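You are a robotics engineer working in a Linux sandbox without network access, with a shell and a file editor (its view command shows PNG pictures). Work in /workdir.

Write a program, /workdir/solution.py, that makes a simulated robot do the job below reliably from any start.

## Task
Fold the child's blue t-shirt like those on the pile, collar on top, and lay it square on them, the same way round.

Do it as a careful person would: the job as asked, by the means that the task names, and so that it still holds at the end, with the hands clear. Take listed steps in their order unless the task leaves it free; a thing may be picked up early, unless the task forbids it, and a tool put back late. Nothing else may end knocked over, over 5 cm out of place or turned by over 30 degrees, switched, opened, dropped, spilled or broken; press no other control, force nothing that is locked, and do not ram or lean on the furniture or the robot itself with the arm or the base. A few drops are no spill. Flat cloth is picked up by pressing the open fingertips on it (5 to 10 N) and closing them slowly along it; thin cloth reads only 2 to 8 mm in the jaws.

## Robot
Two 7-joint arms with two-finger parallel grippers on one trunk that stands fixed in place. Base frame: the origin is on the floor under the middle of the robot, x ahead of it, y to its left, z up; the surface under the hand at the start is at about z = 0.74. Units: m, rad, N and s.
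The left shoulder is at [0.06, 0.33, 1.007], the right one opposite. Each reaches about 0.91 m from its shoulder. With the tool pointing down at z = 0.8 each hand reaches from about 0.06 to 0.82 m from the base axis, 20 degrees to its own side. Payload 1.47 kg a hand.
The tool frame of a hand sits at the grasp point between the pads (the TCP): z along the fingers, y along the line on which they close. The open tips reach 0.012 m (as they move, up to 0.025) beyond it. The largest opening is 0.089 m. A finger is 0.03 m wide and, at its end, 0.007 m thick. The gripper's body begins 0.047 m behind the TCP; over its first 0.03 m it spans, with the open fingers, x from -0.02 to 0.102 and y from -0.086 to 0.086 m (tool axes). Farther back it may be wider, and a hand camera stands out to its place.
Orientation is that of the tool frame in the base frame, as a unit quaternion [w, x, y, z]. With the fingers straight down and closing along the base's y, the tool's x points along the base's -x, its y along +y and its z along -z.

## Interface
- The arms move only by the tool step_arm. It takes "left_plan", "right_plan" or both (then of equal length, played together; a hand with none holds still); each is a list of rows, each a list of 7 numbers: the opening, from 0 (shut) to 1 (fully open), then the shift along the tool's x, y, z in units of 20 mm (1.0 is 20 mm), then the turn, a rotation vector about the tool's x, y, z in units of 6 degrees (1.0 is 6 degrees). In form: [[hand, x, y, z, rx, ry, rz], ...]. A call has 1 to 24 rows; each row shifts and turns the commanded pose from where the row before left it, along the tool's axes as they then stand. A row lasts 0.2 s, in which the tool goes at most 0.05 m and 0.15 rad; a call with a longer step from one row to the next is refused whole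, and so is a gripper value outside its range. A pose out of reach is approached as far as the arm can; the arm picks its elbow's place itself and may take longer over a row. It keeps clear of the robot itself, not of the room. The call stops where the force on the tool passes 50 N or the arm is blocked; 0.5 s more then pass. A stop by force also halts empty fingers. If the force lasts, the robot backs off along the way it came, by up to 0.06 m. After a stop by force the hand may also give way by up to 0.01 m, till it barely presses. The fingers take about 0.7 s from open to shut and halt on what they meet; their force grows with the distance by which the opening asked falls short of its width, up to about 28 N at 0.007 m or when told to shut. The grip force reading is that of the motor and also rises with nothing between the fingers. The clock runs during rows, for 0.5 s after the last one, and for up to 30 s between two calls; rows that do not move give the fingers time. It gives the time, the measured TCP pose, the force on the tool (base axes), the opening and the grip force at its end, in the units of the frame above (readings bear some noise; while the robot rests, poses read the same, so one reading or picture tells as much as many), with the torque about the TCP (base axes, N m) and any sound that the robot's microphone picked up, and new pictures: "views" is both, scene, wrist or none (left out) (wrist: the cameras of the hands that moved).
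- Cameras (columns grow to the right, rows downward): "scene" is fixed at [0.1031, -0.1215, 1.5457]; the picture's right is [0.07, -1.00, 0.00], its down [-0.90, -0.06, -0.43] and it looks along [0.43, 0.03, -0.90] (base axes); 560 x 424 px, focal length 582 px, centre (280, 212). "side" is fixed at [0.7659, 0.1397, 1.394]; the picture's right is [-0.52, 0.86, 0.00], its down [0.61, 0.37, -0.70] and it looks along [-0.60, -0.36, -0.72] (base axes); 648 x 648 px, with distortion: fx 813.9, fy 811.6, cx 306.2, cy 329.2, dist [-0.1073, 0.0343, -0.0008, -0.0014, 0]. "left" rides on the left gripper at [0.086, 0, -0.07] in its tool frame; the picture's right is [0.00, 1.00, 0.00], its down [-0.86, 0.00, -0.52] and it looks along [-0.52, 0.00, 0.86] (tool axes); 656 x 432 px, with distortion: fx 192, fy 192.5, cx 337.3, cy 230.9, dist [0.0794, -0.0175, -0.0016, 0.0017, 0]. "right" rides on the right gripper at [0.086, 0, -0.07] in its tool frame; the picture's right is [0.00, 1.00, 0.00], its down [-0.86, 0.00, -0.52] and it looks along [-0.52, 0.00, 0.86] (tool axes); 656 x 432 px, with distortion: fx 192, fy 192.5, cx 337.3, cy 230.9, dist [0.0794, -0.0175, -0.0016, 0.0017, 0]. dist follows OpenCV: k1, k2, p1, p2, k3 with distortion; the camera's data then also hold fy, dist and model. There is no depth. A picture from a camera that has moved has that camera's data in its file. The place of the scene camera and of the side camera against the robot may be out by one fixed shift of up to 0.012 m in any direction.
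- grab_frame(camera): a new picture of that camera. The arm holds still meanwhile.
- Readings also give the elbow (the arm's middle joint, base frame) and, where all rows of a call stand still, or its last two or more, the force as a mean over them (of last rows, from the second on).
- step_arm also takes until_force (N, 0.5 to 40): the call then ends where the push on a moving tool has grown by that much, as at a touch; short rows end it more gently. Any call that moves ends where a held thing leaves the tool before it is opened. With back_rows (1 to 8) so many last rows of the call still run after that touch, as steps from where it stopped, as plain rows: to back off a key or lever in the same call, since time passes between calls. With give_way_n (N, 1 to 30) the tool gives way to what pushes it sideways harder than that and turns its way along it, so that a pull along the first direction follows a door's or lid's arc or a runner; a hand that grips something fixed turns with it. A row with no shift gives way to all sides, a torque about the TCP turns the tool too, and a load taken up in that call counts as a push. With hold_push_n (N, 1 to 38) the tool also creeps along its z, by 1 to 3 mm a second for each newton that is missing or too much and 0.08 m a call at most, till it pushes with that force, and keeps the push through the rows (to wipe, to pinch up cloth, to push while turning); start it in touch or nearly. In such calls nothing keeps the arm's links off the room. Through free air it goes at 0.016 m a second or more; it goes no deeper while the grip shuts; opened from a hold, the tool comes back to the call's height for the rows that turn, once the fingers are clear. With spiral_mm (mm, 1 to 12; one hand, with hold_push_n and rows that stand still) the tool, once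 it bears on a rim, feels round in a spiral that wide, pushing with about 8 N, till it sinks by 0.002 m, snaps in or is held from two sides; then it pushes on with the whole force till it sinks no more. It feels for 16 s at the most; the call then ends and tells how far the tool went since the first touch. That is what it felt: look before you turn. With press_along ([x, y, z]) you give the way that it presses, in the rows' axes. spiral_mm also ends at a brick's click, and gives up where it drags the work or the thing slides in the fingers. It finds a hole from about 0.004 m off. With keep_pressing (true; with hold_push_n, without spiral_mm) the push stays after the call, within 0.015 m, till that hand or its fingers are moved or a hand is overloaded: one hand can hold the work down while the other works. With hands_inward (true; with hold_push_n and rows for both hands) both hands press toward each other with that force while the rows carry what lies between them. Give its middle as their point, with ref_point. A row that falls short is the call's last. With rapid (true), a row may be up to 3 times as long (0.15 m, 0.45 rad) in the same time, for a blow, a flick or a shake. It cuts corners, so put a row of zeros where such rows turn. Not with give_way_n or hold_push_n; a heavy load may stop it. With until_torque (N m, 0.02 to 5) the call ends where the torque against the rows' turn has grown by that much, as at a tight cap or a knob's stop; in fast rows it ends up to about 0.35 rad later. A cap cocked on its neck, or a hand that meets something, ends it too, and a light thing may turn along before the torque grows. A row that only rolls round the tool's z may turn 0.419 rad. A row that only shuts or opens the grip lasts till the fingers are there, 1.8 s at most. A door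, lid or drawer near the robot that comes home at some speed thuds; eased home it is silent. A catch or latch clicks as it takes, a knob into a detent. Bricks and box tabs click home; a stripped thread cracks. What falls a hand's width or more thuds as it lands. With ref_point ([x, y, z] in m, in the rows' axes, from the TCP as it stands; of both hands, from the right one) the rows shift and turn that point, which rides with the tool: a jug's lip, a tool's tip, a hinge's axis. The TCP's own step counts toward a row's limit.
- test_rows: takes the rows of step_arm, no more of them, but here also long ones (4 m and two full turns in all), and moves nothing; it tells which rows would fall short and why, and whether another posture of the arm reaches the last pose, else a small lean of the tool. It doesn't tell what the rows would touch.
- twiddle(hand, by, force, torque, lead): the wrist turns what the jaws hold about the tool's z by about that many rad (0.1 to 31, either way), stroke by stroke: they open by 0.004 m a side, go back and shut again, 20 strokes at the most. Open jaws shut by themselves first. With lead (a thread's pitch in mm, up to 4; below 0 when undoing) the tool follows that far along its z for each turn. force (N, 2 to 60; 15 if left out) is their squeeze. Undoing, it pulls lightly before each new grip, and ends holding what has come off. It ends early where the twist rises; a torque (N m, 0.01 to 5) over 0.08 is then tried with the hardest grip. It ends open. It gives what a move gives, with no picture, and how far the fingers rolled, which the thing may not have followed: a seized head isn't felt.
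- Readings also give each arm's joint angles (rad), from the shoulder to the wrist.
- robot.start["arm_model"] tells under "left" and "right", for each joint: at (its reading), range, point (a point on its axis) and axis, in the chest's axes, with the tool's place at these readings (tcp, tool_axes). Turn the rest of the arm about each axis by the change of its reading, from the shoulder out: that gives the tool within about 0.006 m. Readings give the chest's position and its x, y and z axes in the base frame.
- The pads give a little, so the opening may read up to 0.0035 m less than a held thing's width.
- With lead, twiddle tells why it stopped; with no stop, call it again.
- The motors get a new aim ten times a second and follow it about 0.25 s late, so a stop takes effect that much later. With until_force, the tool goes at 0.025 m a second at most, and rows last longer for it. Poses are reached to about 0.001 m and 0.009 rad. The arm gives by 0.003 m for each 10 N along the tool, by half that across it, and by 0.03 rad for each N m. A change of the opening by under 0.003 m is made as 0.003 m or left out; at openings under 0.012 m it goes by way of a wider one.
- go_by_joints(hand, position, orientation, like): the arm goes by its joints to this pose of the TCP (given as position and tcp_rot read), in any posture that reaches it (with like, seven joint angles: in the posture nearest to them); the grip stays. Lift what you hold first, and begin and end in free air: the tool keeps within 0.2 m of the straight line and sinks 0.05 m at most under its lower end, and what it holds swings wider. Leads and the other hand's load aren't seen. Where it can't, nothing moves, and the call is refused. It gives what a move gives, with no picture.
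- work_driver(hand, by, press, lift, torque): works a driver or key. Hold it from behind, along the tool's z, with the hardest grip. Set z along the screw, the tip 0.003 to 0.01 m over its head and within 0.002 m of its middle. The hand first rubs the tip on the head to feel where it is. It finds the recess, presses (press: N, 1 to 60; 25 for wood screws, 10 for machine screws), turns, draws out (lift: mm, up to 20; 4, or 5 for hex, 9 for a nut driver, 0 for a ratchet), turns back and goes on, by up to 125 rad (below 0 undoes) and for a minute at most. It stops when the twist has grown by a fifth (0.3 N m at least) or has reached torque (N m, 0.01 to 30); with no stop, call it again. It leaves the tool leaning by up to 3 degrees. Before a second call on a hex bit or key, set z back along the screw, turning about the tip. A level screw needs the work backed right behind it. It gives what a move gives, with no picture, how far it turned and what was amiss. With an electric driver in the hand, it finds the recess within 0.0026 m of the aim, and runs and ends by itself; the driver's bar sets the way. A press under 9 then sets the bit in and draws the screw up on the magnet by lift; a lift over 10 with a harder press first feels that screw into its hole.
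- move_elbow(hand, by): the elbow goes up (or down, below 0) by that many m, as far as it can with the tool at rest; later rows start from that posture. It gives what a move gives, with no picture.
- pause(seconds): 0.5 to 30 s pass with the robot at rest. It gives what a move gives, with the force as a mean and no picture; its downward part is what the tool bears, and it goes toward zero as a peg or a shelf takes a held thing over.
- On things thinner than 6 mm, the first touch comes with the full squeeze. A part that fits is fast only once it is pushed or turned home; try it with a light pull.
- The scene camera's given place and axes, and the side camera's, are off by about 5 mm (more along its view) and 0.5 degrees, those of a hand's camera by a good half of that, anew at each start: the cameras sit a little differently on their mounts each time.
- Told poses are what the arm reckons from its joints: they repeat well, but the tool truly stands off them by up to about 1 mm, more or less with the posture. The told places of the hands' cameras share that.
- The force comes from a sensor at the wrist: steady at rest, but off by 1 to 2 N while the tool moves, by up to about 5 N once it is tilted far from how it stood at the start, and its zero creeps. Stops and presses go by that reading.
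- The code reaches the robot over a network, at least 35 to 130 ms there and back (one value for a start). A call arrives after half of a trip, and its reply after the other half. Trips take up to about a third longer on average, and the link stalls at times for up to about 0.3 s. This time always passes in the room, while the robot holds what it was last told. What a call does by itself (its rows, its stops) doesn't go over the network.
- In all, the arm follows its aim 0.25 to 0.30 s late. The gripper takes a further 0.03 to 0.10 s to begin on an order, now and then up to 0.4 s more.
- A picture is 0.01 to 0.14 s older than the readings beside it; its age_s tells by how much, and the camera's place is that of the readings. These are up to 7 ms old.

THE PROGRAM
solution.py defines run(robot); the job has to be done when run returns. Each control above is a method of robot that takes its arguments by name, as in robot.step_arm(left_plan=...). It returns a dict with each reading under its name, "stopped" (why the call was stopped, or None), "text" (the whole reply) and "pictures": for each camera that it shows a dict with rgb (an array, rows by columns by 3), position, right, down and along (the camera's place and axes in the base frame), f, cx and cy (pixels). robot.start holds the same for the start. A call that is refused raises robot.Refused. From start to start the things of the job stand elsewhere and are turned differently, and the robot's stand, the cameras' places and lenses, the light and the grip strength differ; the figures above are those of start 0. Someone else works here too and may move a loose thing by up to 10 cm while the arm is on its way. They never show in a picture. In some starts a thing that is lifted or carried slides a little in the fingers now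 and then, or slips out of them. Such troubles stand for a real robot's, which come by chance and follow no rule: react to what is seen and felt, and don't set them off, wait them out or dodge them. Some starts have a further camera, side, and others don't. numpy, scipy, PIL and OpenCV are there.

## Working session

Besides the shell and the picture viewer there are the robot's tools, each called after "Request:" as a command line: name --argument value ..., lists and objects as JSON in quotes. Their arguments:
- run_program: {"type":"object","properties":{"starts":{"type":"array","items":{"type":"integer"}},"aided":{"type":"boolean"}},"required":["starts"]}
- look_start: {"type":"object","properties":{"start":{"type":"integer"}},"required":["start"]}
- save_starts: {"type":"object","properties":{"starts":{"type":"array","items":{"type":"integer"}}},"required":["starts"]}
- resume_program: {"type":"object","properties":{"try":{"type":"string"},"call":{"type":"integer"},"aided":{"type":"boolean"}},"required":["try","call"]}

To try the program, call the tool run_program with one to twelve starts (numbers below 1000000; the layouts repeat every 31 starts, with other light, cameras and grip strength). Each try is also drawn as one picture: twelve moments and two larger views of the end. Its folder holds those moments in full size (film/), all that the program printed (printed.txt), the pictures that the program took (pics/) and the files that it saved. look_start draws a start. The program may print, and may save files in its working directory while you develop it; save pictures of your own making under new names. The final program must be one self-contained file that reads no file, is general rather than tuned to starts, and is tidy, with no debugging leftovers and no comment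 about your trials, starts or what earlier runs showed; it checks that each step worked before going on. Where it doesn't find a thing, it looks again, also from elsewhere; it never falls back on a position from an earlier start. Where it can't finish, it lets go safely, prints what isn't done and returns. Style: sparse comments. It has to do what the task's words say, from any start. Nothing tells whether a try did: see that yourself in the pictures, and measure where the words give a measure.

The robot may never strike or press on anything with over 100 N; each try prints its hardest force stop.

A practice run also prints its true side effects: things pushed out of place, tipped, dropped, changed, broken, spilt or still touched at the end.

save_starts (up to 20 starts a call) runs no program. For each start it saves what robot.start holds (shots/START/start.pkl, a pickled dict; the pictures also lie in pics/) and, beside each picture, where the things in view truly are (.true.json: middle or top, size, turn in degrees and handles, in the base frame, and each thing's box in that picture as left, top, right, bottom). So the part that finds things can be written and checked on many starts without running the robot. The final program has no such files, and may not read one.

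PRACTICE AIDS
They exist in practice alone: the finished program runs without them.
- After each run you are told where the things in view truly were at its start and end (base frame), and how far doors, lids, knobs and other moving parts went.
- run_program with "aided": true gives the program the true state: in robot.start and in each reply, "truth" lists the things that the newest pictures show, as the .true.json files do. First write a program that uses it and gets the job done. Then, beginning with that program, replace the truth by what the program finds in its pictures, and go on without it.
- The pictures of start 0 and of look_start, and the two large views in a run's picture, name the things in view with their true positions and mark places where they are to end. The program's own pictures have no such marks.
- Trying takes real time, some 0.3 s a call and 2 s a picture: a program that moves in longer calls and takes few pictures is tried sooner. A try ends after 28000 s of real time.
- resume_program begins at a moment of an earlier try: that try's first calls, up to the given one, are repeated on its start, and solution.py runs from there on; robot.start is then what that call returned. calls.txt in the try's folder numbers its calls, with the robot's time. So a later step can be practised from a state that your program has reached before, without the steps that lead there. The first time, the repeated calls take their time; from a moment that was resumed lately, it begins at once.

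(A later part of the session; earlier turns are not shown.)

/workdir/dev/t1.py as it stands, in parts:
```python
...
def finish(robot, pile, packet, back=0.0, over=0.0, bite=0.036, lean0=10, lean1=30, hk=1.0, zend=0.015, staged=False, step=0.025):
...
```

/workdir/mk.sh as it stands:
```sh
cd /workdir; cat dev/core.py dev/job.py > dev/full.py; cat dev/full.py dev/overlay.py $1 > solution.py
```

Request:
resume_program --try "031_start45" --call 77 --aided true

```text
start 45: the program ran to its end; ended at 164 s after 23 calls; force stops 0; side effects: none; picture: runs/033_start45/film.png
truly, at the start (base frame, m): small blue t-shirt middle [0.495, 0.053, 0.742], its own corners (two of the hem, then the upper outer ends) [[0.289, -0.144, 0.742], [0.243, 0.186, 0.742], [0.574, 0.319, 0.743], [0.644, -0.181, 0.743]], the middle of its top edge [0.696, 0.081, 0.742], 100% lying open; folded blue t-shirt middle [0.412, -0.443, 0.771], turned -98.0 degrees; folded blue t-shirt middle [0.422, -0.447, 0.75], turned -101.0 degrees
truly, at the end (base frame, m): small blue t-shirt middle [0.396, -0.447, 0.793], its own corners (two of the hem, then the upper outer ends) [[0.5, -0.407, 0.791], [0.487, -0.508, 0.791], [0.417, -0.42, 0.79], [0.412, -0.483, 0.791]], the middle of its top edge [0.501, -0.466, 0.79], 29% lying open; folded blue t-shirt middle [0.412, -0.443, 0.771], turned -98.0 degrees; folded blue t-shirt middle [0.422, -0.447, 0.75], turned -101.0 degrees; wash basket middle [0.62, 0.56, 0.782], turned -90.0 degrees
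```

```bash
cd /workdir && cat > dev/t.py <<'EOF'
def trial(robot):
    finish(robot, (0.413, -0.443, -8), (0.385, -0.005, 186), back=4, over=0.014, bite=0.03, lean0=40, lean1=45)
EOF
sh mk.sh "dev/t1.py dev/t.py"
```

```text
(no output)
```

Request:
resume_program --try "031_start45" --call 77 --aided true

```text
start 45: the program ran to its end; ended at 147 s after 15 calls; force stops 1, the hardest at 50 N; side effects: tee pile is still touched; picture: runs/034_start45/film.png
truly, at the start (base frame, m): small blue t-shirt middle [0.495, 0.053, 0.742], its own corners (two of the hem, then the upper outer ends) [[0.289, -0.144, 0.742], [0.243, 0.186, 0.742], [0.574, 0.319, 0.743], [0.644, -0.181, 0.743]], the middle of its top edge [0.696, 0.081, 0.742], 100% lying open; folded blue t-shirt middle [0.412, -0.443, 0.771], turned -98.0 degrees; folded blue t-shirt middle [0.422, -0.447, 0.75], turned -101.0 degrees
truly, at the end (base frame, m): small blue t-shirt middle [0.672, -0.476, 0.751], its own corners (two of the hem, then the upper outer ends) [[0.773, -0.434, 0.75], [0.763, -0.535, 0.75], [0.691, -0.452, 0.749], [0.686, -0.513, 0.752]], the middle of its top edge [0.783, -0.491, 0.746], 30% lying open; folded blue t-shirt middle [0.422, -0.447, 0.75], turned -101.0 degrees; folded blue t-shirt middle [0.412, -0.443, 0.771], turned -98.0 degrees; wash basket middle [0.62, 0.56, 0.782], turned -90.0 degrees
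ove was stopped ({self.reading['stopped']})")
<run_path>.Trouble: the move was stopped (stopped in row 3 (right hand): the force on the tool passed its limit at 50 N (the readings are from after the stop); the commanded pose is now the measured one)
```

```bash
cd /workdir && for r in 032 033 034; do grep "call" runs/${r}_start45/log.txt | tail -2 | cut -c1-150; tail -1 runs/${r}_start45/log.txt | sed 's/own.*cor/cor/'; done; cd dev && python g3.py 031_start45 032 033 034
```

```text
 152.4       call 18 r tip [0.609, -0.466, 0.743] F [-1.6, 1.0, 5.7] w 0.0084 j3 -0.8 
 157.3       call 19 r tip [0.33, -0.432, 0.795] F [-0.3, 0.5, 0.3] w 0.0080 j3 -0.8 
 162.7      T cor [[0.281, -0.517], [0.479, -0.553], [0.505, -0.35], [0.303, -0.338]] top 0.815 neck [0.499, -0.454, 0.788]
 151.1       call 18 r tip [0.601, -0.466, 0.743] F [-1.0, 0.2, 5.1] w 0.0040 j3 -0.8 
 156.8       call 19 r tip [0.32, -0.43, 0.795] F [0.1, 0.0, 0.7] w 0.0036 j3 -0.8 
 163.8      T cor [[0.283, -0.518], [0.482, -0.562], [0.515, -0.361], [0.313, -0.34]] top 0.816 neck [0.501, -0.466, 0.79]
 147.1       call 15 r tip [0.581, -0.464, 0.77] F [-0.5, -0.1, 0.9] w 0.0405 j3 -0.8 stopped in row 3 (right hand): the force on the tool passed its 
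 147.1 Traceback (most recent call last):
 147.1      T cor [[0.561, -0.559], [0.758, -0.591], [0.782, -0.383], [0.587, -0.365]] top 0.772 neck [0.783, -0.491, 0.746]
```

View /workdir/out/m.png

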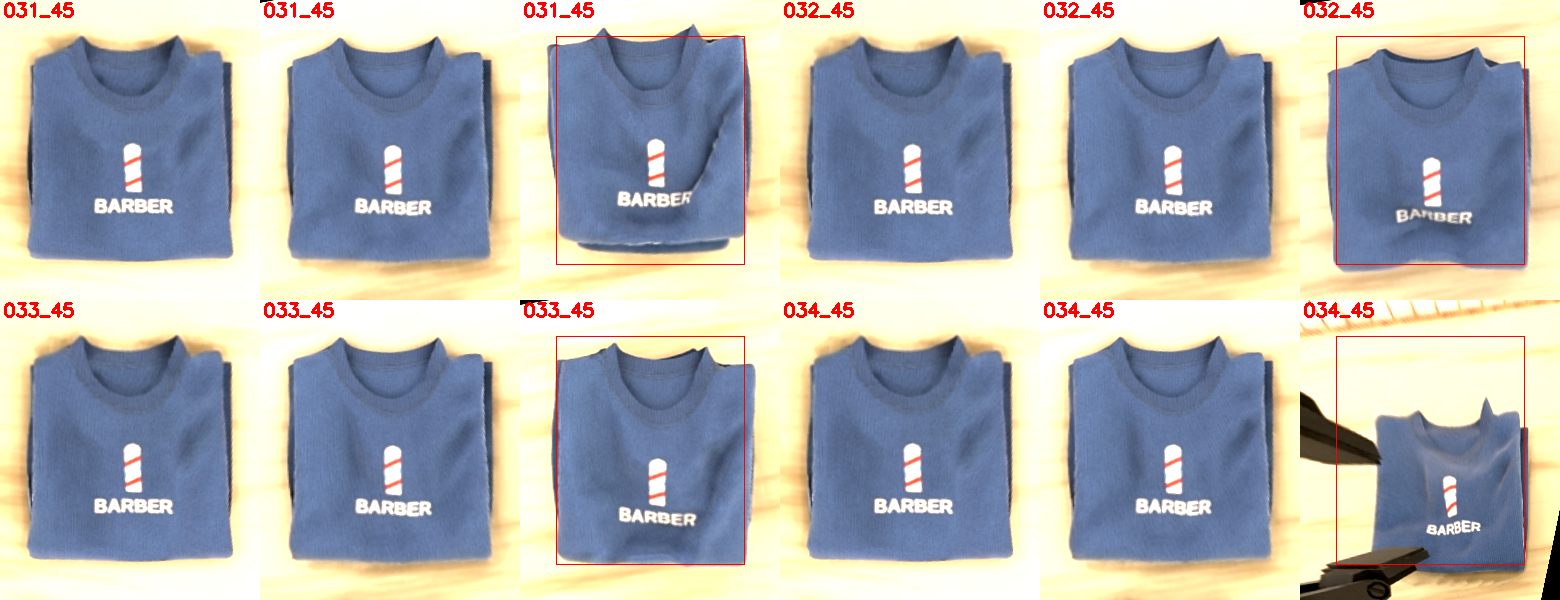

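```bash
cd /workdir && ls && ls dev && cat mk.sh && wc -l dev/*.py && cat dev/core.py
```

```text
dev
mk.sh
out
pics
runs
shots
solution.py
start0
core.py
core_v1.py
crop.py
e1.py
e10.py
e11.py
e2.py
e3.py
e4.py
e5.py
e6.py
e7.py
e8.py
e9.py
ends.py
fits.py
full.py
g3.py
grid.py
hem.py
job.py
job_v1.py
layouts.json
lib0.py
lib1.py
load.py
meas.py
mock.py
mont.py
overlay.py
overview.py
p1.py
p2.py
p3.py
reach.py
rr.py
rv.py
sheet.py
side.py
stats.py
t.py
t1.py
t_survey.py
vis.py
cd /workdir; cat dev/core.py dev/job.py > dev/full.py; cat dev/full.py dev/overlay.py $1 > solution.py
   357 dev/core.py
   347 dev/core_v1.py
    11 dev/crop.py
    23 dev/e1.py
    36 dev/e10.py
    28 dev/e11.py
    50 dev/e2.py
    55 dev/e3.py
    14 dev/e4.py
    10 dev/e5.py
     8 dev/e6.py
    35 dev/e7.py
    10 dev/e8.py
    28 dev/e9.py
    10 dev/ends.py
     9 dev/fits.py
   639 dev/full.py
    19 dev/g3.py
    18 dev/grid.py
    11 dev/hem.py
   282 dev/job.py
   250 dev/job_v1.py
    64 dev/lib0.py
   129 dev/lib1.py
    34 dev/load.py
    26 dev/meas.py
    56 dev/mock.py
    10 dev/mont.py
   137 dev/overlay.py
    13 dev/overview.py
    28 dev/p1.py
    30 dev/p2.py
    12 dev/p3.py
    16 dev/reach.py
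    13 dev/rr.py
     9 dev/rv.py
    15 dev/sheet.py
    13 dev/side.py
    13 dev/stats.py
     2 dev/t.py
   108 dev/t1.py
    13 dev/t_survey.py
    27 dev/vis.py
  3018 total
"""Fold the t-shirt like those on the pile and lay it on them.

The shirt lies face down. Both sides are folded in, then the collar is brought down to the hem.
The packet is turned on the table, slid behind the pile and drawn onto it by its fold.
"""
from contextlib import suppress
from dataclasses import dataclass, replace

import cv2
import numpy as np
from scipy.spatial import cKDTree
from scipy.spatial.transform import Rotation

SIDE = {'left': 1, 'right': -1}
TABLE = 0.74
JAW = 0.0888            # largest opening
TIP = 0.025             # shut fingertips beyond the TCP
CAMERA = np.array([0.086, 0, -0.07])
WRIST, WRIST_OFFSET = 0.272, 0.076
REACH = (0.175, 0.622)  # shoulder to wrist, with the elbow neither shut nor straight
DOWN = np.diag([-1.0, 1.0, -1.0])
DEG = np.pi / 180

# Half of the shirt's pattern: u from the hem to the collar, v from the centre line.
NECKLINE = [(0.432, 0.066), (0.44, 0.053), (0.429, 0.028), (0.426, 0)]
OPEN_SIDE = [(0, 0), (0, 0.165), (0.261, 0.167), (0.246, 0.205), (0.335, 0.263), (0.391, 0.165)] + NECKLINE
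FOLDED_SIDE = [(0, 0), (0, 0.093), (0.421, 0.093)] + NECKLINE
PACKET_SIDE = [(-0.11, 0), (-0.11, 0.088), (0.088, 0.09), (0.11, 0.05), (0.101, 0.028), (0.098, 0)]

CELL = 0.002
ORIGIN = np.array([0.13, -0.80])
GRID = np.stack(np.meshgrid(np.arange(450), np.arange(720), indexing='ij'), -1) * CELL + ORIGIN


class Trouble(Exception):
    pass


def unit(angle):
    return np.array([np.cos(angle), np.sin(angle)])


def across(v):
    return np.array([-v[1], v[0]])


def wrap(angle):
    return (angle + np.pi) % (2 * np.pi) - np.pi


def pattern(left, right):
    return np.vstack([np.array(left, float), np.array(right, float)[-2:0:-1] * [1, -1]])


OPEN, HALF, STRIP = pattern(OPEN_SIDE, OPEN_SIDE), pattern(OPEN_SIDE, FOLDED_SIDE), pattern(FOLDED_SIDE, FOLDED_SIDE)
PACKET = pattern(PACKET_SIDE, PACKET_SIDE)


@dataclass
class Shape:
    """An outline placed on the table."""
    outline: np.ndarray
    origin: np.ndarray
    angle: float
    scale: np.ndarray
    height: float

    @property
    def u(self):
        return unit(self.angle)

    @property
    def v(self):
        return across(self.u)

    @property
    def size(self):
        return np.ptp(self.outline, axis=0) * self.scale

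    @property
    def middle(self):
        return self.place((self.outline.min(0) + self.outline.max(0)) / 2)

    def place(self, points):
        return self.origin + (np.asarray(points) * self.scale) @ np.array([self.u, self.v])

    def local(self, points):
        return (points - self.origin) @ np.array([self.u, self.v]).T

    def border(self):
        """Points along the outline and their outward normals."""
        corners = self.place(self.outline)
        points, normals = [], []
        for a, b in zip(corners, np.roll(corners, -1, 0)):
            n = max(1, int(np.linalg.norm(b - a) / CELL))
            points.append(a + np.outer((np.arange(n) + 0.5) / n, b - a))
            normals.append(np.tile(across(b - a) / np.linalg.norm(b - a), (n, 1)))
        return np.vstack(points), np.vstack(normals)

    def depth(self):
        """How far inside the outline each cell of the grid lies (below 0: outside)."""
        corners = np.int32(np.round((self.place(self.outline) - ORIGIN) / CELL))[:, ::-1]
        inside = cv2.fillPoly(np.zeros(GRID.shape[:2], np.uint8), [corners], 1)
        return CELL * (cv2.distanceTransform(inside, cv2.DIST_L2, 3) - cv2.distanceTransform(1 - inside, cv2.DIST_L2, 3))


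# ---------------------------------------------------------------- arms

def pose(xy, z, yaw, lean=(0, 0), opening=JAW):
    """Fingertip place, yaw, the way the wrist leans off the vertical (rad), opening."""
    return np.array([xy[0], xy[1], z, yaw, lean[0], lean[1], opening], float)


def shifted(p, xy=(0, 0), z=0.0, opening=None):
    return pose(p[:2] + xy, p[2] + z, p[3], p[4:6], p[6] if opening is None else opening)


def tool_axes(p):
    return (Rotation.from_rotvec([-p[5], p[4], 0]) * Rotation.from_rotvec([0, 0, p[3]])).as_matrix() @ DOWN


def dip(p):
    """How far the lowest corner of the fingertips is below their middle."""
    return np.abs(tool_axes(p)[2, :2]) @ (0.012, p[6] / 2 + 0.005)


def overhead(xy, z, yaw):
    """The pose that has the hand's camera at this place, with a free view down."""
    p = pose(xy, z, yaw, 13 * DEG * unit(yaw))
    p[:3] += tool_axes(p) @ ([0, 0, TIP] - CAMERA)
    return p


class Arms:
    def __init__(self, robot):
        self.robot, self.reading = robot, robot.start
        chest, axes = np.array(robot.start['chest position']), np.array(robot.start['chest axes'])
        model = robot.start.get('arm_model')
        self.shoulder = {h: chest + np.array(model[h]['point'][0] if model else [0.06, 0.33 * SIDE[h], 0]) @ axes for h in SIDE}
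        self.opening = {h: self.width(h) for h in SIDE}

    def width(self, hand):
        return self.reading[hand + '_grip_width']

    def tool(self, hand):
        w, x, y, z = self.reading[hand + '_tcp_rot']
        return np.array(self.reading[hand + '_position']), Rotation.from_quat([x, y, z, w]).as_matrix()

    def pose(self, hand):
        tcp, axes = self.tool(hand)
        tip = tcp + TIP * axes[:, 2]
        lean = -axes[:2, 2] / np.sinc(np.arccos(np.clip(-axes[2, 2], -1, 1)) / np.pi)
        upright = Rotation.from_rotvec([lean[1], -lean[0], 0]).as_matrix() @ axes @ DOWN
        out = tip - self.shoulder[hand]
        # The last joint tells which full turn the wrist is in.
        rough = SIDE[hand] * (self.reading[hand + '_joint angles'][6] + np.pi) + np.arctan2(out[1], out[0])
        yaw = rough + wrap(np.arctan2(upright[1, 0], upright[0, 0]) - rough)
        return pose(tip, tip[2], yaw, lean, self.opening[hand])

    def stretch(self, hand, p):
        axis = tool_axes(p)[:, 2]
        d = p[:3] - WRIST * axis - self.shoulder[hand]
        return np.hypot(d @ axis, np.linalg.norm(np.cross(d, axis)) - WRIST_OFFSET)

    def within_reach(self, hand, p, level=False):
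        """The pose, leaned as little as the reach asks; level keeps both fingertips equally high."""
        way = unit(p[3]) if level else p[:2] - self.shoulder[hand][:2]
        for extra in sorted(range(-30, 51), key=abs):
            q = p.copy()
            q[4:6] += extra * DEG * way / np.linalg.norm(way)
            if REACH[0] <= self.stretch(hand, q) <= REACH[1]:
                q[2] += max(0, dip(q) - dip(p))
                return q
        raise Trouble(f'the {hand} hand cannot reach {np.round(p[:3], 2)}')

    def rows(self, hand, path):
        tcp, axes = self.tool(hand)
        rows = []
        for p in path:
            new_axes = tool_axes(p)
            new_tcp = p[:3] - TIP * new_axes[:, 2]
            turn = Rotation.from_matrix(axes.T @ new_axes).as_rotvec()
            rows.append(np.r_[np.clip(p[6] / JAW, 0, 1), axes.T @ (new_tcp - tcp) / 0.02, turn / (6 * DEG)].tolist())
            tcp, axes = new_tcp, new_axes
        return rows

    def play(self, plans, **options):
        self.reading = self.robot.step_arm(**{h + '_plan': rows for h, rows in plans.items()}, **options)
        self.opening.update({h: rows[-1][0] * JAW for h, rows in plans.items()})
        if self.reading['stopped']:
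            raise Trouble(f"the move was stopped ({self.reading['stopped']})")

    def move(self, ways, step=0.04, level=False, **options):
        """Take each hand through its pose or list of poses, all hands in step."""
        ways = {h: [self.pose(h)] + [self.within_reach(h, p, level) for p in np.atleast_2d(w)] for h, w in ways.items()}
        paths = {h: [] for h in ways}
        for leg in zip(*(np.diff(w, axis=0) for w in ways.values()), *(w[:-1] for w in ways.values())):
            changes, starts = leg[:len(ways)], leg[len(ways):]
            n = max(1, *(int(np.ceil(max(np.linalg.norm(d[:3]) / step, np.linalg.norm(d[3:6]) / 0.125))) for d in changes))
            for h, p, d in zip(ways, starts, changes):
                paths[h] += [p + d * k / n for k in range(1, n + 1)]
        plans = {h: self.rows(h, path) for h, path in paths.items()}
        for i in range(0, len(next(iter(plans.values()))), 24):
            self.play({h: rows[i:i + 24] for h, rows in plans.items()}, **options)
        for h, w in ways.items():
            miss = self.pose(h) - w[-1]
            if np.linalg.norm(miss[:2 if options else 3]) > 0.015 or np.linalg.norm(miss[3:6]) > 0.15:
                raise Trouble(f'the {h} hand fell short of its aim')

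    def elbows_out(self):
        for hand in SIDE:
            like = np.array(self.reading[hand + '_joint angles'])
            if abs(like[2] - 0.45) > 0.3:
                like[[0, 2]] = like[0] + like[2] - 0.45, 0.45
                with suppress(self.robot.Refused):
                    self.reading = self.robot.go_by_joints(hand=hand, position=list(self.reading[hand + '_position']),
                                                           orientation=list(self.reading[hand + '_tcp_rot']), like=like.tolist())

    def press(self, hands, force):
        for _ in range(5):
            self.play({h: [[self.opening[h] / JAW] + [0] * 6] * 4 for h in hands}, hold_push_n=force)
            if all(self.reading[h + '_force'][2] > 0.6 * force for h in hands):
                return
        raise Trouble('the fingers found nothing to press on')

    def rise(self, z):
        """Lift both hands to that height at least. The robot may stop once as cloth comes off the open fingers."""
        for tries_left in 2, 1, 0:
            low = {h: shifted(p, z=z - p[2]) for h in SIDE if (p := self.pose(h))[2] < z - 0.02}
            try:
                return self.move(low) if low else None
            except Trouble:
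                if not tries_left:
                    raise

    def spheres(self):
        """Balls that cover both hands, to tell what they hide from a camera."""
        for hand in SIDE:
            tcp, axes = self.tool(hand)
            y = self.width(hand) / 2
            balls = [(x, s * (y + dy), z, r) for s in (1, -1) for x in (-0.009, 0.009)
                     for dy, z, r in ((0.003, 0.016, 0.012), (0.005, 0.004, 0.013), (0.008, -0.01, 0.016),
                                      (0.014, -0.025, 0.021), (0.018, -0.042, 0.026))]
            balls += [(0, s, -0.075, 0.042) for s in (-0.04, -0.02, 0, 0.02, 0.04)]
            balls += [(0, 0, z, 0.062) for z in (-0.12, -0.16, -0.2, -0.25)] + [(0.09, 0, -0.075, 0.04)]
            for *centre, radius in balls:
                yield tcp + axes @ centre, radius

    def picture(self, hand):
        return dict(self.robot.grab_frame(camera=hand)['pictures'][hand], hidden=list(self.spheres()))


# ---------------------------------------------------------------- seeing

def top_view(pic, height):
    """The picture laid on the grid at that height, and how well it shows each cell (0: not at all)."""
    rays = (np.dstack([GRID, np.full(GRID.shape[:2], height)]) - pic['position']).astype(np.float32)
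    rays /= np.linalg.norm(rays, axis=2, keepdims=True)
    depth = np.maximum(rays @ np.float32(pic['along']), 0.05)
    x, y = rays @ np.float32(pic['right']) / depth, rays @ np.float32(pic['down']) / depth
    k1, k2, p1, p2, k3 = pic.get('dist', [0] * 5)
    r2 = x * x + y * y
    radial = 1 + r2 * (k1 + r2 * (k2 + r2 * k3))
    col = pic['f'] * (x * radial + 2 * p1 * x * y + p2 * (r2 + 2 * x * x)) + pic['cx']
    row = pic.get('fy', pic['f']) * (y * radial + p1 * (r2 + 2 * y * y) + 2 * p2 * x * y) + pic['cy']
    rows, cols = pic['rgb'].shape[:2]
    seen = (r2 < 3.2) & (col > 2) & (col < cols - 3) & (row > 2) & (row < rows - 3) & (rays[..., 2] < -0.4)
    for centre, radius in pic['hidden']:
        d = np.float32(centre - pic['position'])
        if d @ d > radius ** 2:
            seen &= rays @ d < np.sqrt(d @ d - radius ** 2)
    rgb = cv2.remap(np.float32(pic['rgb']), np.float32(col), np.float32(row), cv2.INTER_LINEAR)
    return rgb, seen * rays[..., 2] ** 8


class View:
    """Where the pictures show blue cloth, taken to lie at one height."""

    def __init__(self, pictures, height):
        total, weight = 0, 0
        for pic in pictures:
            rgb, w = top_view(pic, height)
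            rgb = cv2.GaussianBlur(rgb, (0, 0), 0.7)
            blue = (rgb[..., 2] - rgb[..., 0]) / (rgb[..., 2] + rgb[..., 0] + 20)
            cloth = blue[(blue > 0.13) & (w > 0)]
            total = total + w * (blue - (np.median(cloth) - 0.14 if cloth.size > 200 else 0.13))
            weight = weight + w
        self.seen = weight > 0
        blobs = cv2.morphologyEx(np.uint8(total > 0), cv2.MORPH_OPEN, np.ones((3, 3)))
        contours = [c for c in cv2.findContours(blobs, cv2.RETR_EXTERNAL, cv2.CHAIN_APPROX_NONE)[0] if len(c) > 40]
        self.cloth = cv2.drawContours(np.zeros_like(blobs), contours, -1, 1, -1) > 0
        rim = cv2.morphologyEx(np.uint8(self.cloth), cv2.MORPH_GRADIENT, cv2.getStructuringElement(cv2.MORPH_CROSS, (3, 3)))
        self.edge = GRID[(rim & cv2.erode(np.uint8(self.seen), np.ones((5, 5)))) > 0]

    def search(self, shape, radius, turn):
        """The shape's best rough place within that distance and angle of where it is."""
        coarse, half = 3 * CELL, int(np.abs(shape.outline - shape.outline.mean(0)).max() * 1.5 / (3 * CELL)) + 5
        image = np.pad(np.where(self.cloth, 1, -1 * self.seen).astype(np.float32)[::3, ::3], half)
        places = GRID[::3, ::3]
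        too_far = np.linalg.norm(places - shape.middle, axis=2) > radius
        best, best_score = shape, -np.inf
        for angle in shape.angle + np.arange(-turn, turn + 1e-6, 5 * DEG):
            turned = replace(shape, angle=angle)
            corners = np.int32(np.round((turned.place(shape.outline) - turned.middle) / coarse))[:, ::-1] + half
            inside = cv2.fillPoly(np.zeros((2 * half + 1,) * 2, np.float32), [corners], 1)
            score = cv2.matchTemplate(image, 2 * inside - cv2.dilate(inside, np.ones((9, 9))), cv2.TM_CCORR)
            score[too_far] = -np.inf
            if score.max() > best_score:
                best_score = score.max()
                best = replace(turned, origin=turned.origin - turned.middle + places.reshape(-1, 2)[score.argmax()])
        return best

    def fit(self, shape, free=5, near=None, radius=0.11):
        """Draw the shape onto the cloth's edge: by shifting (free=2), also turning (3), also scaling (5)."""
        edge = self.edge if near is None else self.edge[np.linalg.norm(self.edge - near, axis=1) < radius]
        for slack in (0.015, 0.015, 0.01, 0.01, 0.006, 0.006, 0.004, 0.004, 0.004) if len(edge) else ():
            points, normals = shape.border()
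            distance, i = cKDTree(points).query(edge)
            p, n = points[i], normals[i]
            arm = p - shape.origin
            slopes = np.c_[n, n[:, 1] * arm[:, 0] - n[:, 0] * arm[:, 1],
                           (n @ shape.u) * (arm @ shape.u), (n @ shape.v) * (arm @ shape.v)][:, :free]
            weighted = slopes.T * (distance < 3 * slack) / (1 + (distance / slack) ** 2)
            damping = np.diag([2, 2, 0.05, 0.05, 0.05][:free])
            d = np.r_[np.linalg.solve(weighted @ slopes + damping, weighted @ np.sum((edge - p) * n, axis=1)), [0] * 3]
            shape = replace(shape, origin=shape.origin + d[:2], angle=shape.angle + d[2], scale=shape.scale * (1 + d[3:5]))
        return shape

    def misfit(self, shape, margin, near=None):
        """The share of a band along the outline, that margin away from it, which shows the wrong thing."""
        depth = shape.depth()
        band = self.seen & (np.abs(depth) > margin) & (np.abs(depth) < margin + 0.012)
        if near is not None:
            band &= np.linalg.norm(GRID - near, axis=2) < 0.11
        if band.sum() < (150 if near is not None else 6 * len(shape.border()[0])):
            return 1.0
        return np.mean(self.cloth[band] != (depth[band] > 0))

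    def matches(self, shape, near=None):
        return self.misfit(shape, 0.01, near) < 0.05

    def find(self, shape, radius, turn, free=5):
        found = self.fit(self.search(shape, radius, turn), free)
        return found if self.matches(found) and np.abs(found.scale - 1).max() < 0.2 else None


def pile_height(pictures, pile):
    """The height at which two pictures of the pile's top agree best."""
    inner = np.all(np.abs(pile.local(GRID)) < 0.4 * pile.size, axis=2)

    def agreement(height):
        (a, seen_a), (b, seen_b) = (top_view(p, height) for p in pictures)
        both = inner & (seen_a * seen_b > 0)
        return np.corrcoef(a[both, 0], b[both, 0])[0, 1] if both.sum() > 100 else -1

    rough = max(TABLE + np.arange(0.01, 0.11, 0.012), key=agreement)
    return max(rough + np.arange(-0.006, 0.007, 0.003), key=agreement)
```

```bash
cd /workdir && cat dev/job.py
```

```text
# ---------------------------------------------------------------- the job

@dataclass
class Grip:
    """A pinch on the cloth's edge, given in the shape's own frame."""
    edge: tuple
    outward: float
    yaw: float
    bite: float
    lean: float
    splay: float = 0.0

    def pose(self, shape, z):
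        out = unit(shape.angle + self.outward)
        opening = self.bite + 0.01
        return pose(shape.place(self.edge) + out * (opening / 2 - self.bite), z, shape.angle + self.yaw,
                    out * self.lean + shape.v * self.splay, opening)


def gap(a, b):
    return cKDTree(a.border()[0]).query(b.border()[0])[0].min()


class Job:
    def __init__(self, robot):
        self.arms = Arms(robot)
        self.shirt = Shape(OPEN, np.array([0.28, 0.0]), 0.0, np.ones(2), TABLE + 0.002)
        self.pile = self.packet = None
        self.deeper = 0.0

    # looking

    def look(self, spots):
        """Pictures from these poses. The hands go sideways first, so that they pass each other widely."""
        self.arms.rise(TABLE + 0.16)
        now = {h: self.arms.pose(h) for h in spots}
        self.arms.move({h: [now[h] + (p - now[h]) * [0.1, 0.7, 0.4, 0.4, 0.4, 0.4, 1], p] for h, p in spots.items()})
        return [self.arms.picture(hand) for hand in spots]

    def parked(self, hand):
        return pose((0.42, 0.3 * SIDE[hand]), TABLE + 0.26, np.pi * SIDE[hand])

    def wide_looks(self):
        for x, y in (0, 0), (0.06, 0.1), (-0.06, -0.12):
            y += np.clip(self.shirt.middle[1], -0.05, 0.05)
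            yield self.look({h: overhead((0.53 + x, y + 0.19 * s), TABLE + 0.44, np.pi * s) for h, s in SIDE.items()})

    def find_shirt(self, *outlines):
        """Find the shirt in whichever of these outlines it has."""
        for pictures in self.wide_looks():
            view = View(pictures, self.shirt.height)
            for outline in outlines:
                found = view.find(replace(self.shirt, outline=outline), 0.35, 35 * DEG, 5 if outline is OPEN else 3)
                if found:
                    self.shirt = found
                    return outline
        raise Trouble('the shirt does not lie as it should')

    def find_pile(self):
        guess = Shape(PACKET, np.array([0.45, -0.3]), 0.0, np.ones(2), TABLE + 0.03)
        for pictures in self.wide_looks():
            rough = View(pictures, guess.height).search(guess, 1.0, 90 * DEG)
            spots = [rough.middle + (0, y) for y in (0.06, -0.06, 0)]
            *pair, above = (self.look({'right': overhead(xy, TABLE + 0.32, -np.pi)})[0] for xy in spots)
            rough.height = pile_height(pair, rough) - 0.006
            view = View([above], rough.height)
            rough = view.search(rough, 0.15, 90 * DEG)
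            fits = [view.fit(replace(rough, angle=wrap(rough.angle + k * np.pi / 2))) for k in range(4)]
            self.pile = min(fits, key=lambda fit: view.misfit(fit, 0))
            if view.matches(self.pile):
                return True
        raise Trouble('no pile in view')

    def look_down_on(self, shape, free):
        for offset in (0, 0), (-0.04, 0.08), (-0.08, -0.05):
            pictures = self.look({'right': overhead(shape.middle + offset, TABLE + 0.32, -np.pi)})
            found = View(pictures, shape.height).find(shape, 0.15, 25 * DEG, free)
            if found:
                return found
        raise Trouble('a folded shirt does not lie as it should')

    # handling

    def locate(self, hand, shape, grip):
        """The shape as the hand's camera sees it near the grip."""
        view, near = View([self.arms.picture(hand)], shape.height), shape.place(grip.edge)
        seen = view.fit(shape, 2, near)
        if np.linalg.norm(seen.origin - shape.origin) > 0.025 or not view.matches(seen, near):
            raise Trouble('the shirt is not where it was')
        return seen

    def pinch(self, shape, grips, clearance=0.06):
        """Pinch the shirt's edge; the inner fingers stay put while the outer ones gather the cloth."""
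        arms = self.arms
        arms.move({h: [g.pose(shape, TABLE + z) for z in (0.16, clearance)] for h, g in grips.items()})
        shapes = {h: self.locate(h, shape, g) for h, g in grips.items()}
        arms.move({h: g.pose(shapes[h], TABLE + 0.011) for h, g in grips.items()}, step=0.03)
        arms.press(grips, 6)
        if not all(View([arms.picture(h)], shape.height).matches(shapes[h], shapes[h].place(g.edge)) for h, g in grips.items()):
            raise Trouble('the shirt has moved from under the fingers')
        ways = {}
        for h, g in grips.items():
            p = arms.pose(h)
            inward = -unit(shape.angle + g.outward) * (p[6] - 0.004) / 2
            ways[h] = [shifted(p, inward * k, opening=p[6] * (1 - k)) for k in np.minimum(np.arange(1, 10) / 8, 1)]
        arms.move(ways, hold_push_n=6)
        self.check_hold(grips, 0.002)
        return shapes

    def check_hold(self, hands, thickness=0.0008):
        if min(self.arms.width(h) for h in hands) < thickness:
            self.deeper = min(self.deeper + 0.004, 0.012)
            raise Trouble('a pinch holds too little cloth')

    def release(self, backs, opening):
        """Open and sweep each hand back, low, so that the pinched edge falls flat."""
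        sweep = (0.1, 0, 0.5), (0.3, 0, 1), (0.65, 0, 1), (1, 0.003, 1), (1.25, 0.02, 1), (1.25, 0.06, 1)
        now = {h: self.arms.pose(h) for h in backs}
        self.arms.move({h: [shifted(now[h], back * k, z, opening * o) for k, z, o in sweep] for h, back in backs.items()})
        self.deeper = 0.0

    def let_go(self):
        now = {h: self.arms.pose(h) for h in SIDE}
        with suppress(Trouble):
            self.arms.move({h: [shifted(p, opening=max(p[6], 0.04))] * 3 for h, p in now.items()})
        self.arms.rise(TABLE + 0.16)

    def slide(self, hand, shape, spot, yaw, route, clearance):
        """Press on a spot of the shape and take it through the route's origins and angles."""
        arms = self.arms

        def on(placed, z):
            return pose(placed.place(spot), z, placed.angle + yaw)

        other = 'left' if hand == 'right' else 'right'
        arms.move({hand: on(shape, TABLE + 0.16), other: self.parked(other)}, level=True)
        arms.move({hand: on(shape, TABLE + clearance)}, level=True)
        arms.press([hand], 7)
        z = arms.pose(hand)[2]
        shapes = [replace(shape, origin=origin, angle=angle) for origin, angle in route]
        arms.move({hand: [on(placed, z) for placed in shapes]}, step=0.025, level=True, hold_push_n=7)
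        return shapes[-1]

    def bring_in_reach(self, grips, x):
        """Slide the shirt to lie straight before the robot, unless the grips are in easy reach."""
        for _ in range(3):
            if all(self.arms.stretch(h, g.pose(self.shirt, TABLE)) < REACH[1] for h, g in grips.items()):
                break
            goal = replace(self.shirt, origin=np.array([x, 0.0]), angle=0.0)
            while gap(goal, self.pile) < 0.05:
                goal.origin += (0, 0.005)
            hand = 'left' if self.shirt.middle[1] > 0 else 'right'
            self.shirt = self.slide(hand, self.shirt, (0.18, 0), 1.5 * np.pi * SIDE[hand], [(goal.origin, goal.angle)], -0.003)
            self.find_shirt(self.shirt.outline)
        self.arms.elbows_out()

    # steps

    def fold_side(self, far):
        """The far hand takes its own side's sleeve, the other one the hem's corner."""
        s, near = SIDE[far], 'left' if far == 'right' else 'right'
        slant = {near: 0, far: 10 * DEG}
        edges = {near: (0.018, 0.165 * s), far: (0.343, 0.254 * s)}
        bites = {near: 0.026 + self.deeper, far: 0.029 + self.deeper}
        grips = {h: Grip(edges[h], s * (np.pi / 2 - slant[h]), np.pi * SIDE[h] - s * slant[h], bites[h], 6 * DEG) for h in SIDE}
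        self.bring_in_reach(grips, self.shirt.origin[0])
        ways = {}
        for h, shape in self.pinch(self.shirt, grips).items():
            p, out = self.arms.pose(h), s * shape.v
            radius = s * shape.local(p[:2])[1] - self.pile.size[1] / 2 - (0.0015 if h == far else 0)
            ways[h] = [pose(p[:2] + out * (radius * (np.cos(k * np.pi) - 1) + 0.018 * k),
                            p[2] + 0.002 + 0.8 * radius * np.sin(k * np.pi) + 0.008 * k,
                            p[3] + 2 * s * slant[h] * k, p[4:6] * (1 - k), 0) for k in np.arange(1, 13) / 12]
        self.arms.move({h: way[:2] for h, way in ways.items()})
        self.check_hold(SIDE)
        self.arms.move({h: way[2:] for h, way in ways.items()})
        self.release({h: -(bites[h] + 0.011) * s * self.shirt.v for h in SIDE}, 0.021)

    def fold_across(self):
        """Take both shoulders down to the hem. The upper half hangs upright, so that the sleeves stay flat on it."""
        arms, bite = self.arms, 0.036 + self.deeper
        grips = {h: Grip((0.427, 0.07 * s), 0, 1.5 * np.pi * s, bite, 7 * DEG, 3 * DEG * s) for h, s in SIDE.items()}
        self.bring_in_reach(grips, 0.225)
        shirt = self.shirt
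        arms.move({h: shifted(g.pose(shirt, TABLE + 0.2), (-0.08, 0.06 * SIDE[h])) for h, g in grips.items()})
        self.pinch(shirt, grips)

        # Draw the strip straight, and far enough from the table's edge for the collar to come down on the table.
        draw = max(0.03, 0.30 - shirt.origin[0]) * shirt.u
        drawn = {h: shifted(arms.pose(h), draw + 0.003 * s * shirt.v, 0.015) for h, s in SIDE.items()}
        arms.move({h: [shifted(arms.pose(h), z=0.015), p] for h, p in drawn.items()})
        self.check_hold(SIDE, 0.002)
        shirt = replace(shirt, origin=shirt.origin + draw)
        crease = 0.411 - self.pile.size[0]

        def arch(shape, h, k):
            u, v = shape.local(drawn[h][:2])
            c, s = np.cos(k * np.pi), abs(np.sin(k * np.pi))
            return pose(shape.origin + (crease + (u - crease) * c * abs(c) ** 0.7 + 0.028 * k) * shape.u + v * shape.v,
                        drawn[h][2] + 0.93 * (u - crease) * s ** 1.7 - 0.003 * k, shape.angle + grips[h].yaw,
                        shape.v * grips[h].splay + shape.u * (7 - 17 * k) * DEG, 0)

        arms.move({h: [arch(shirt, h, k / 14) for k in range(1, 8)] for h in SIDE}, step=0.045)
        view = View([arms.picture(h) for h in SIDE], shirt.height + 0.004)
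        hem = view.fit(shirt, 5, shirt.origin - 0.03 * shirt.u, 0.15)
        if view.matches(hem, hem.origin):
            along = np.mean([p[:2] for p in drawn.values()], axis=0) - hem.origin
            shirt = replace(shirt, origin=hem.origin, angle=np.arctan2(along[1], along[0]))
        arms.move({h: [arch(shirt, h, k / 14) for k in range(8, 15)] for h in SIDE}, step=0.045)
        self.packet = Shape(PACKET, shirt.place((0.085, 0)), shirt.angle + np.pi, self.pile.scale, TABLE + 0.015)
        self.release({h: -(bite + 0.007) * shirt.u for h in SIDE}, 0.027)
        arms.rise(TABLE + 0.16)
        arms.move({'left': shifted(arms.pose('left'), (0.05, 0.2), 0.1)})
        arms.move({'left': self.parked('left')})

    def set_behind_pile(self):
        """Turn the packet like the pile and slide it round to the pile's collar end; tell whether it lay there."""
        pile, packet = self.pile, self.packet
        behind = (pile.size[0] + packet.size[0]) / 2 + 0.05
        u, v = pile.local(packet.middle)
        turn = (packet.angle - pile.angle + np.pi / 2) % (2 * np.pi) - np.pi / 2
        if abs(u - behind) < 0.025 and abs(v) < 0.018 and abs(turn) < 6 * DEG:
            return True
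        route = [(np.clip(u, 0.17, behind), 0.27), (behind + 0.005, 0.19)] if v > 0.2 else []
        route = [(pile.origin + a * pile.u + b * pile.v, pile.angle - 0.022 * turn) for a, b in route + [(behind, 0)]]
        self.packet = self.slide('right', replace(packet, angle=pile.angle + turn), (-0.025, 0), -np.pi, route, 0.01)
        return False

    def lift_onto_pile(self):
        """Raise the packet by its fold and lay it down from the collar end, so that it hardly rubs on the pile."""
        arms, pile, packet = self.arms, self.pile, self.packet
        grip = Grip((packet.outline[0, 0], 0), np.pi, -1.5 * np.pi, 0.036 + self.deeper, 10 * DEG)
        packet = self.pinch(packet, {'right': grip}, 0.09)['right']
        u, v = packet.local(arms.pose('right')[:2])
        end = pile.origin + (u - 0.003) * pile.u + v * pile.v
        course = (0.245, 0.03, 20), (0.2, 0.06, 25), (0.15, 0.075, 30), (0.1, 0.075, 30), (0.05, 0.06, 30), (0.017, 0.04, 30), (0, 0.015, 30)
        arms.move({'right': [pose(end + u * pile.u, pile.height + 0.015 + z, pile.angle + grip.yaw, -lean * DEG * pile.u, 0)
                             for u, z, lean in course]}, step=0.025)
        p = arms.pose('right')
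        arms.move({'right': [shifted(p, -pile.u * back, z, opening) for back, z, opening in
                             ((0.004, 0, 0.022), (0.012, 0, 0.04), (0.024, 0.01, 0.04), (0.036, 0.03, 0.04), (0.04, 0.09, 0.04))]})
        self.look({'right': overhead(pile.middle, TABLE + 0.34, -np.pi)})

    def fold(self):
        """Look how far the shirt is folded and make the next fold; tell whether all are made."""
        if self.packet:
            return True
        outline = self.find_shirt(STRIP, HALF, OPEN)
        if outline is STRIP:
            self.fold_across()
        else:
            self.fold_side('right' if outline is OPEN else 'left')
        return False

    def stack(self):
        self.pile = self.look_down_on(self.pile, 3)
        self.packet = self.look_down_on(self.packet, 5)
        if not self.set_behind_pile():
            return False
        self.lift_onto_pile()
        return True

    def do(self):
        for step in self.find_pile, self.fold, self.stack:
            for _ in range(8):
                try:
                    if step():
                        break
                except Trouble as trouble:
                    print('Looking again:', trouble)
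                    self.let_go()
            else:
                raise Trouble(step.__name__)


def run(robot):
    try:
        Job(robot).do()
    except Trouble as trouble:
        print('Not done:', trouble)
```

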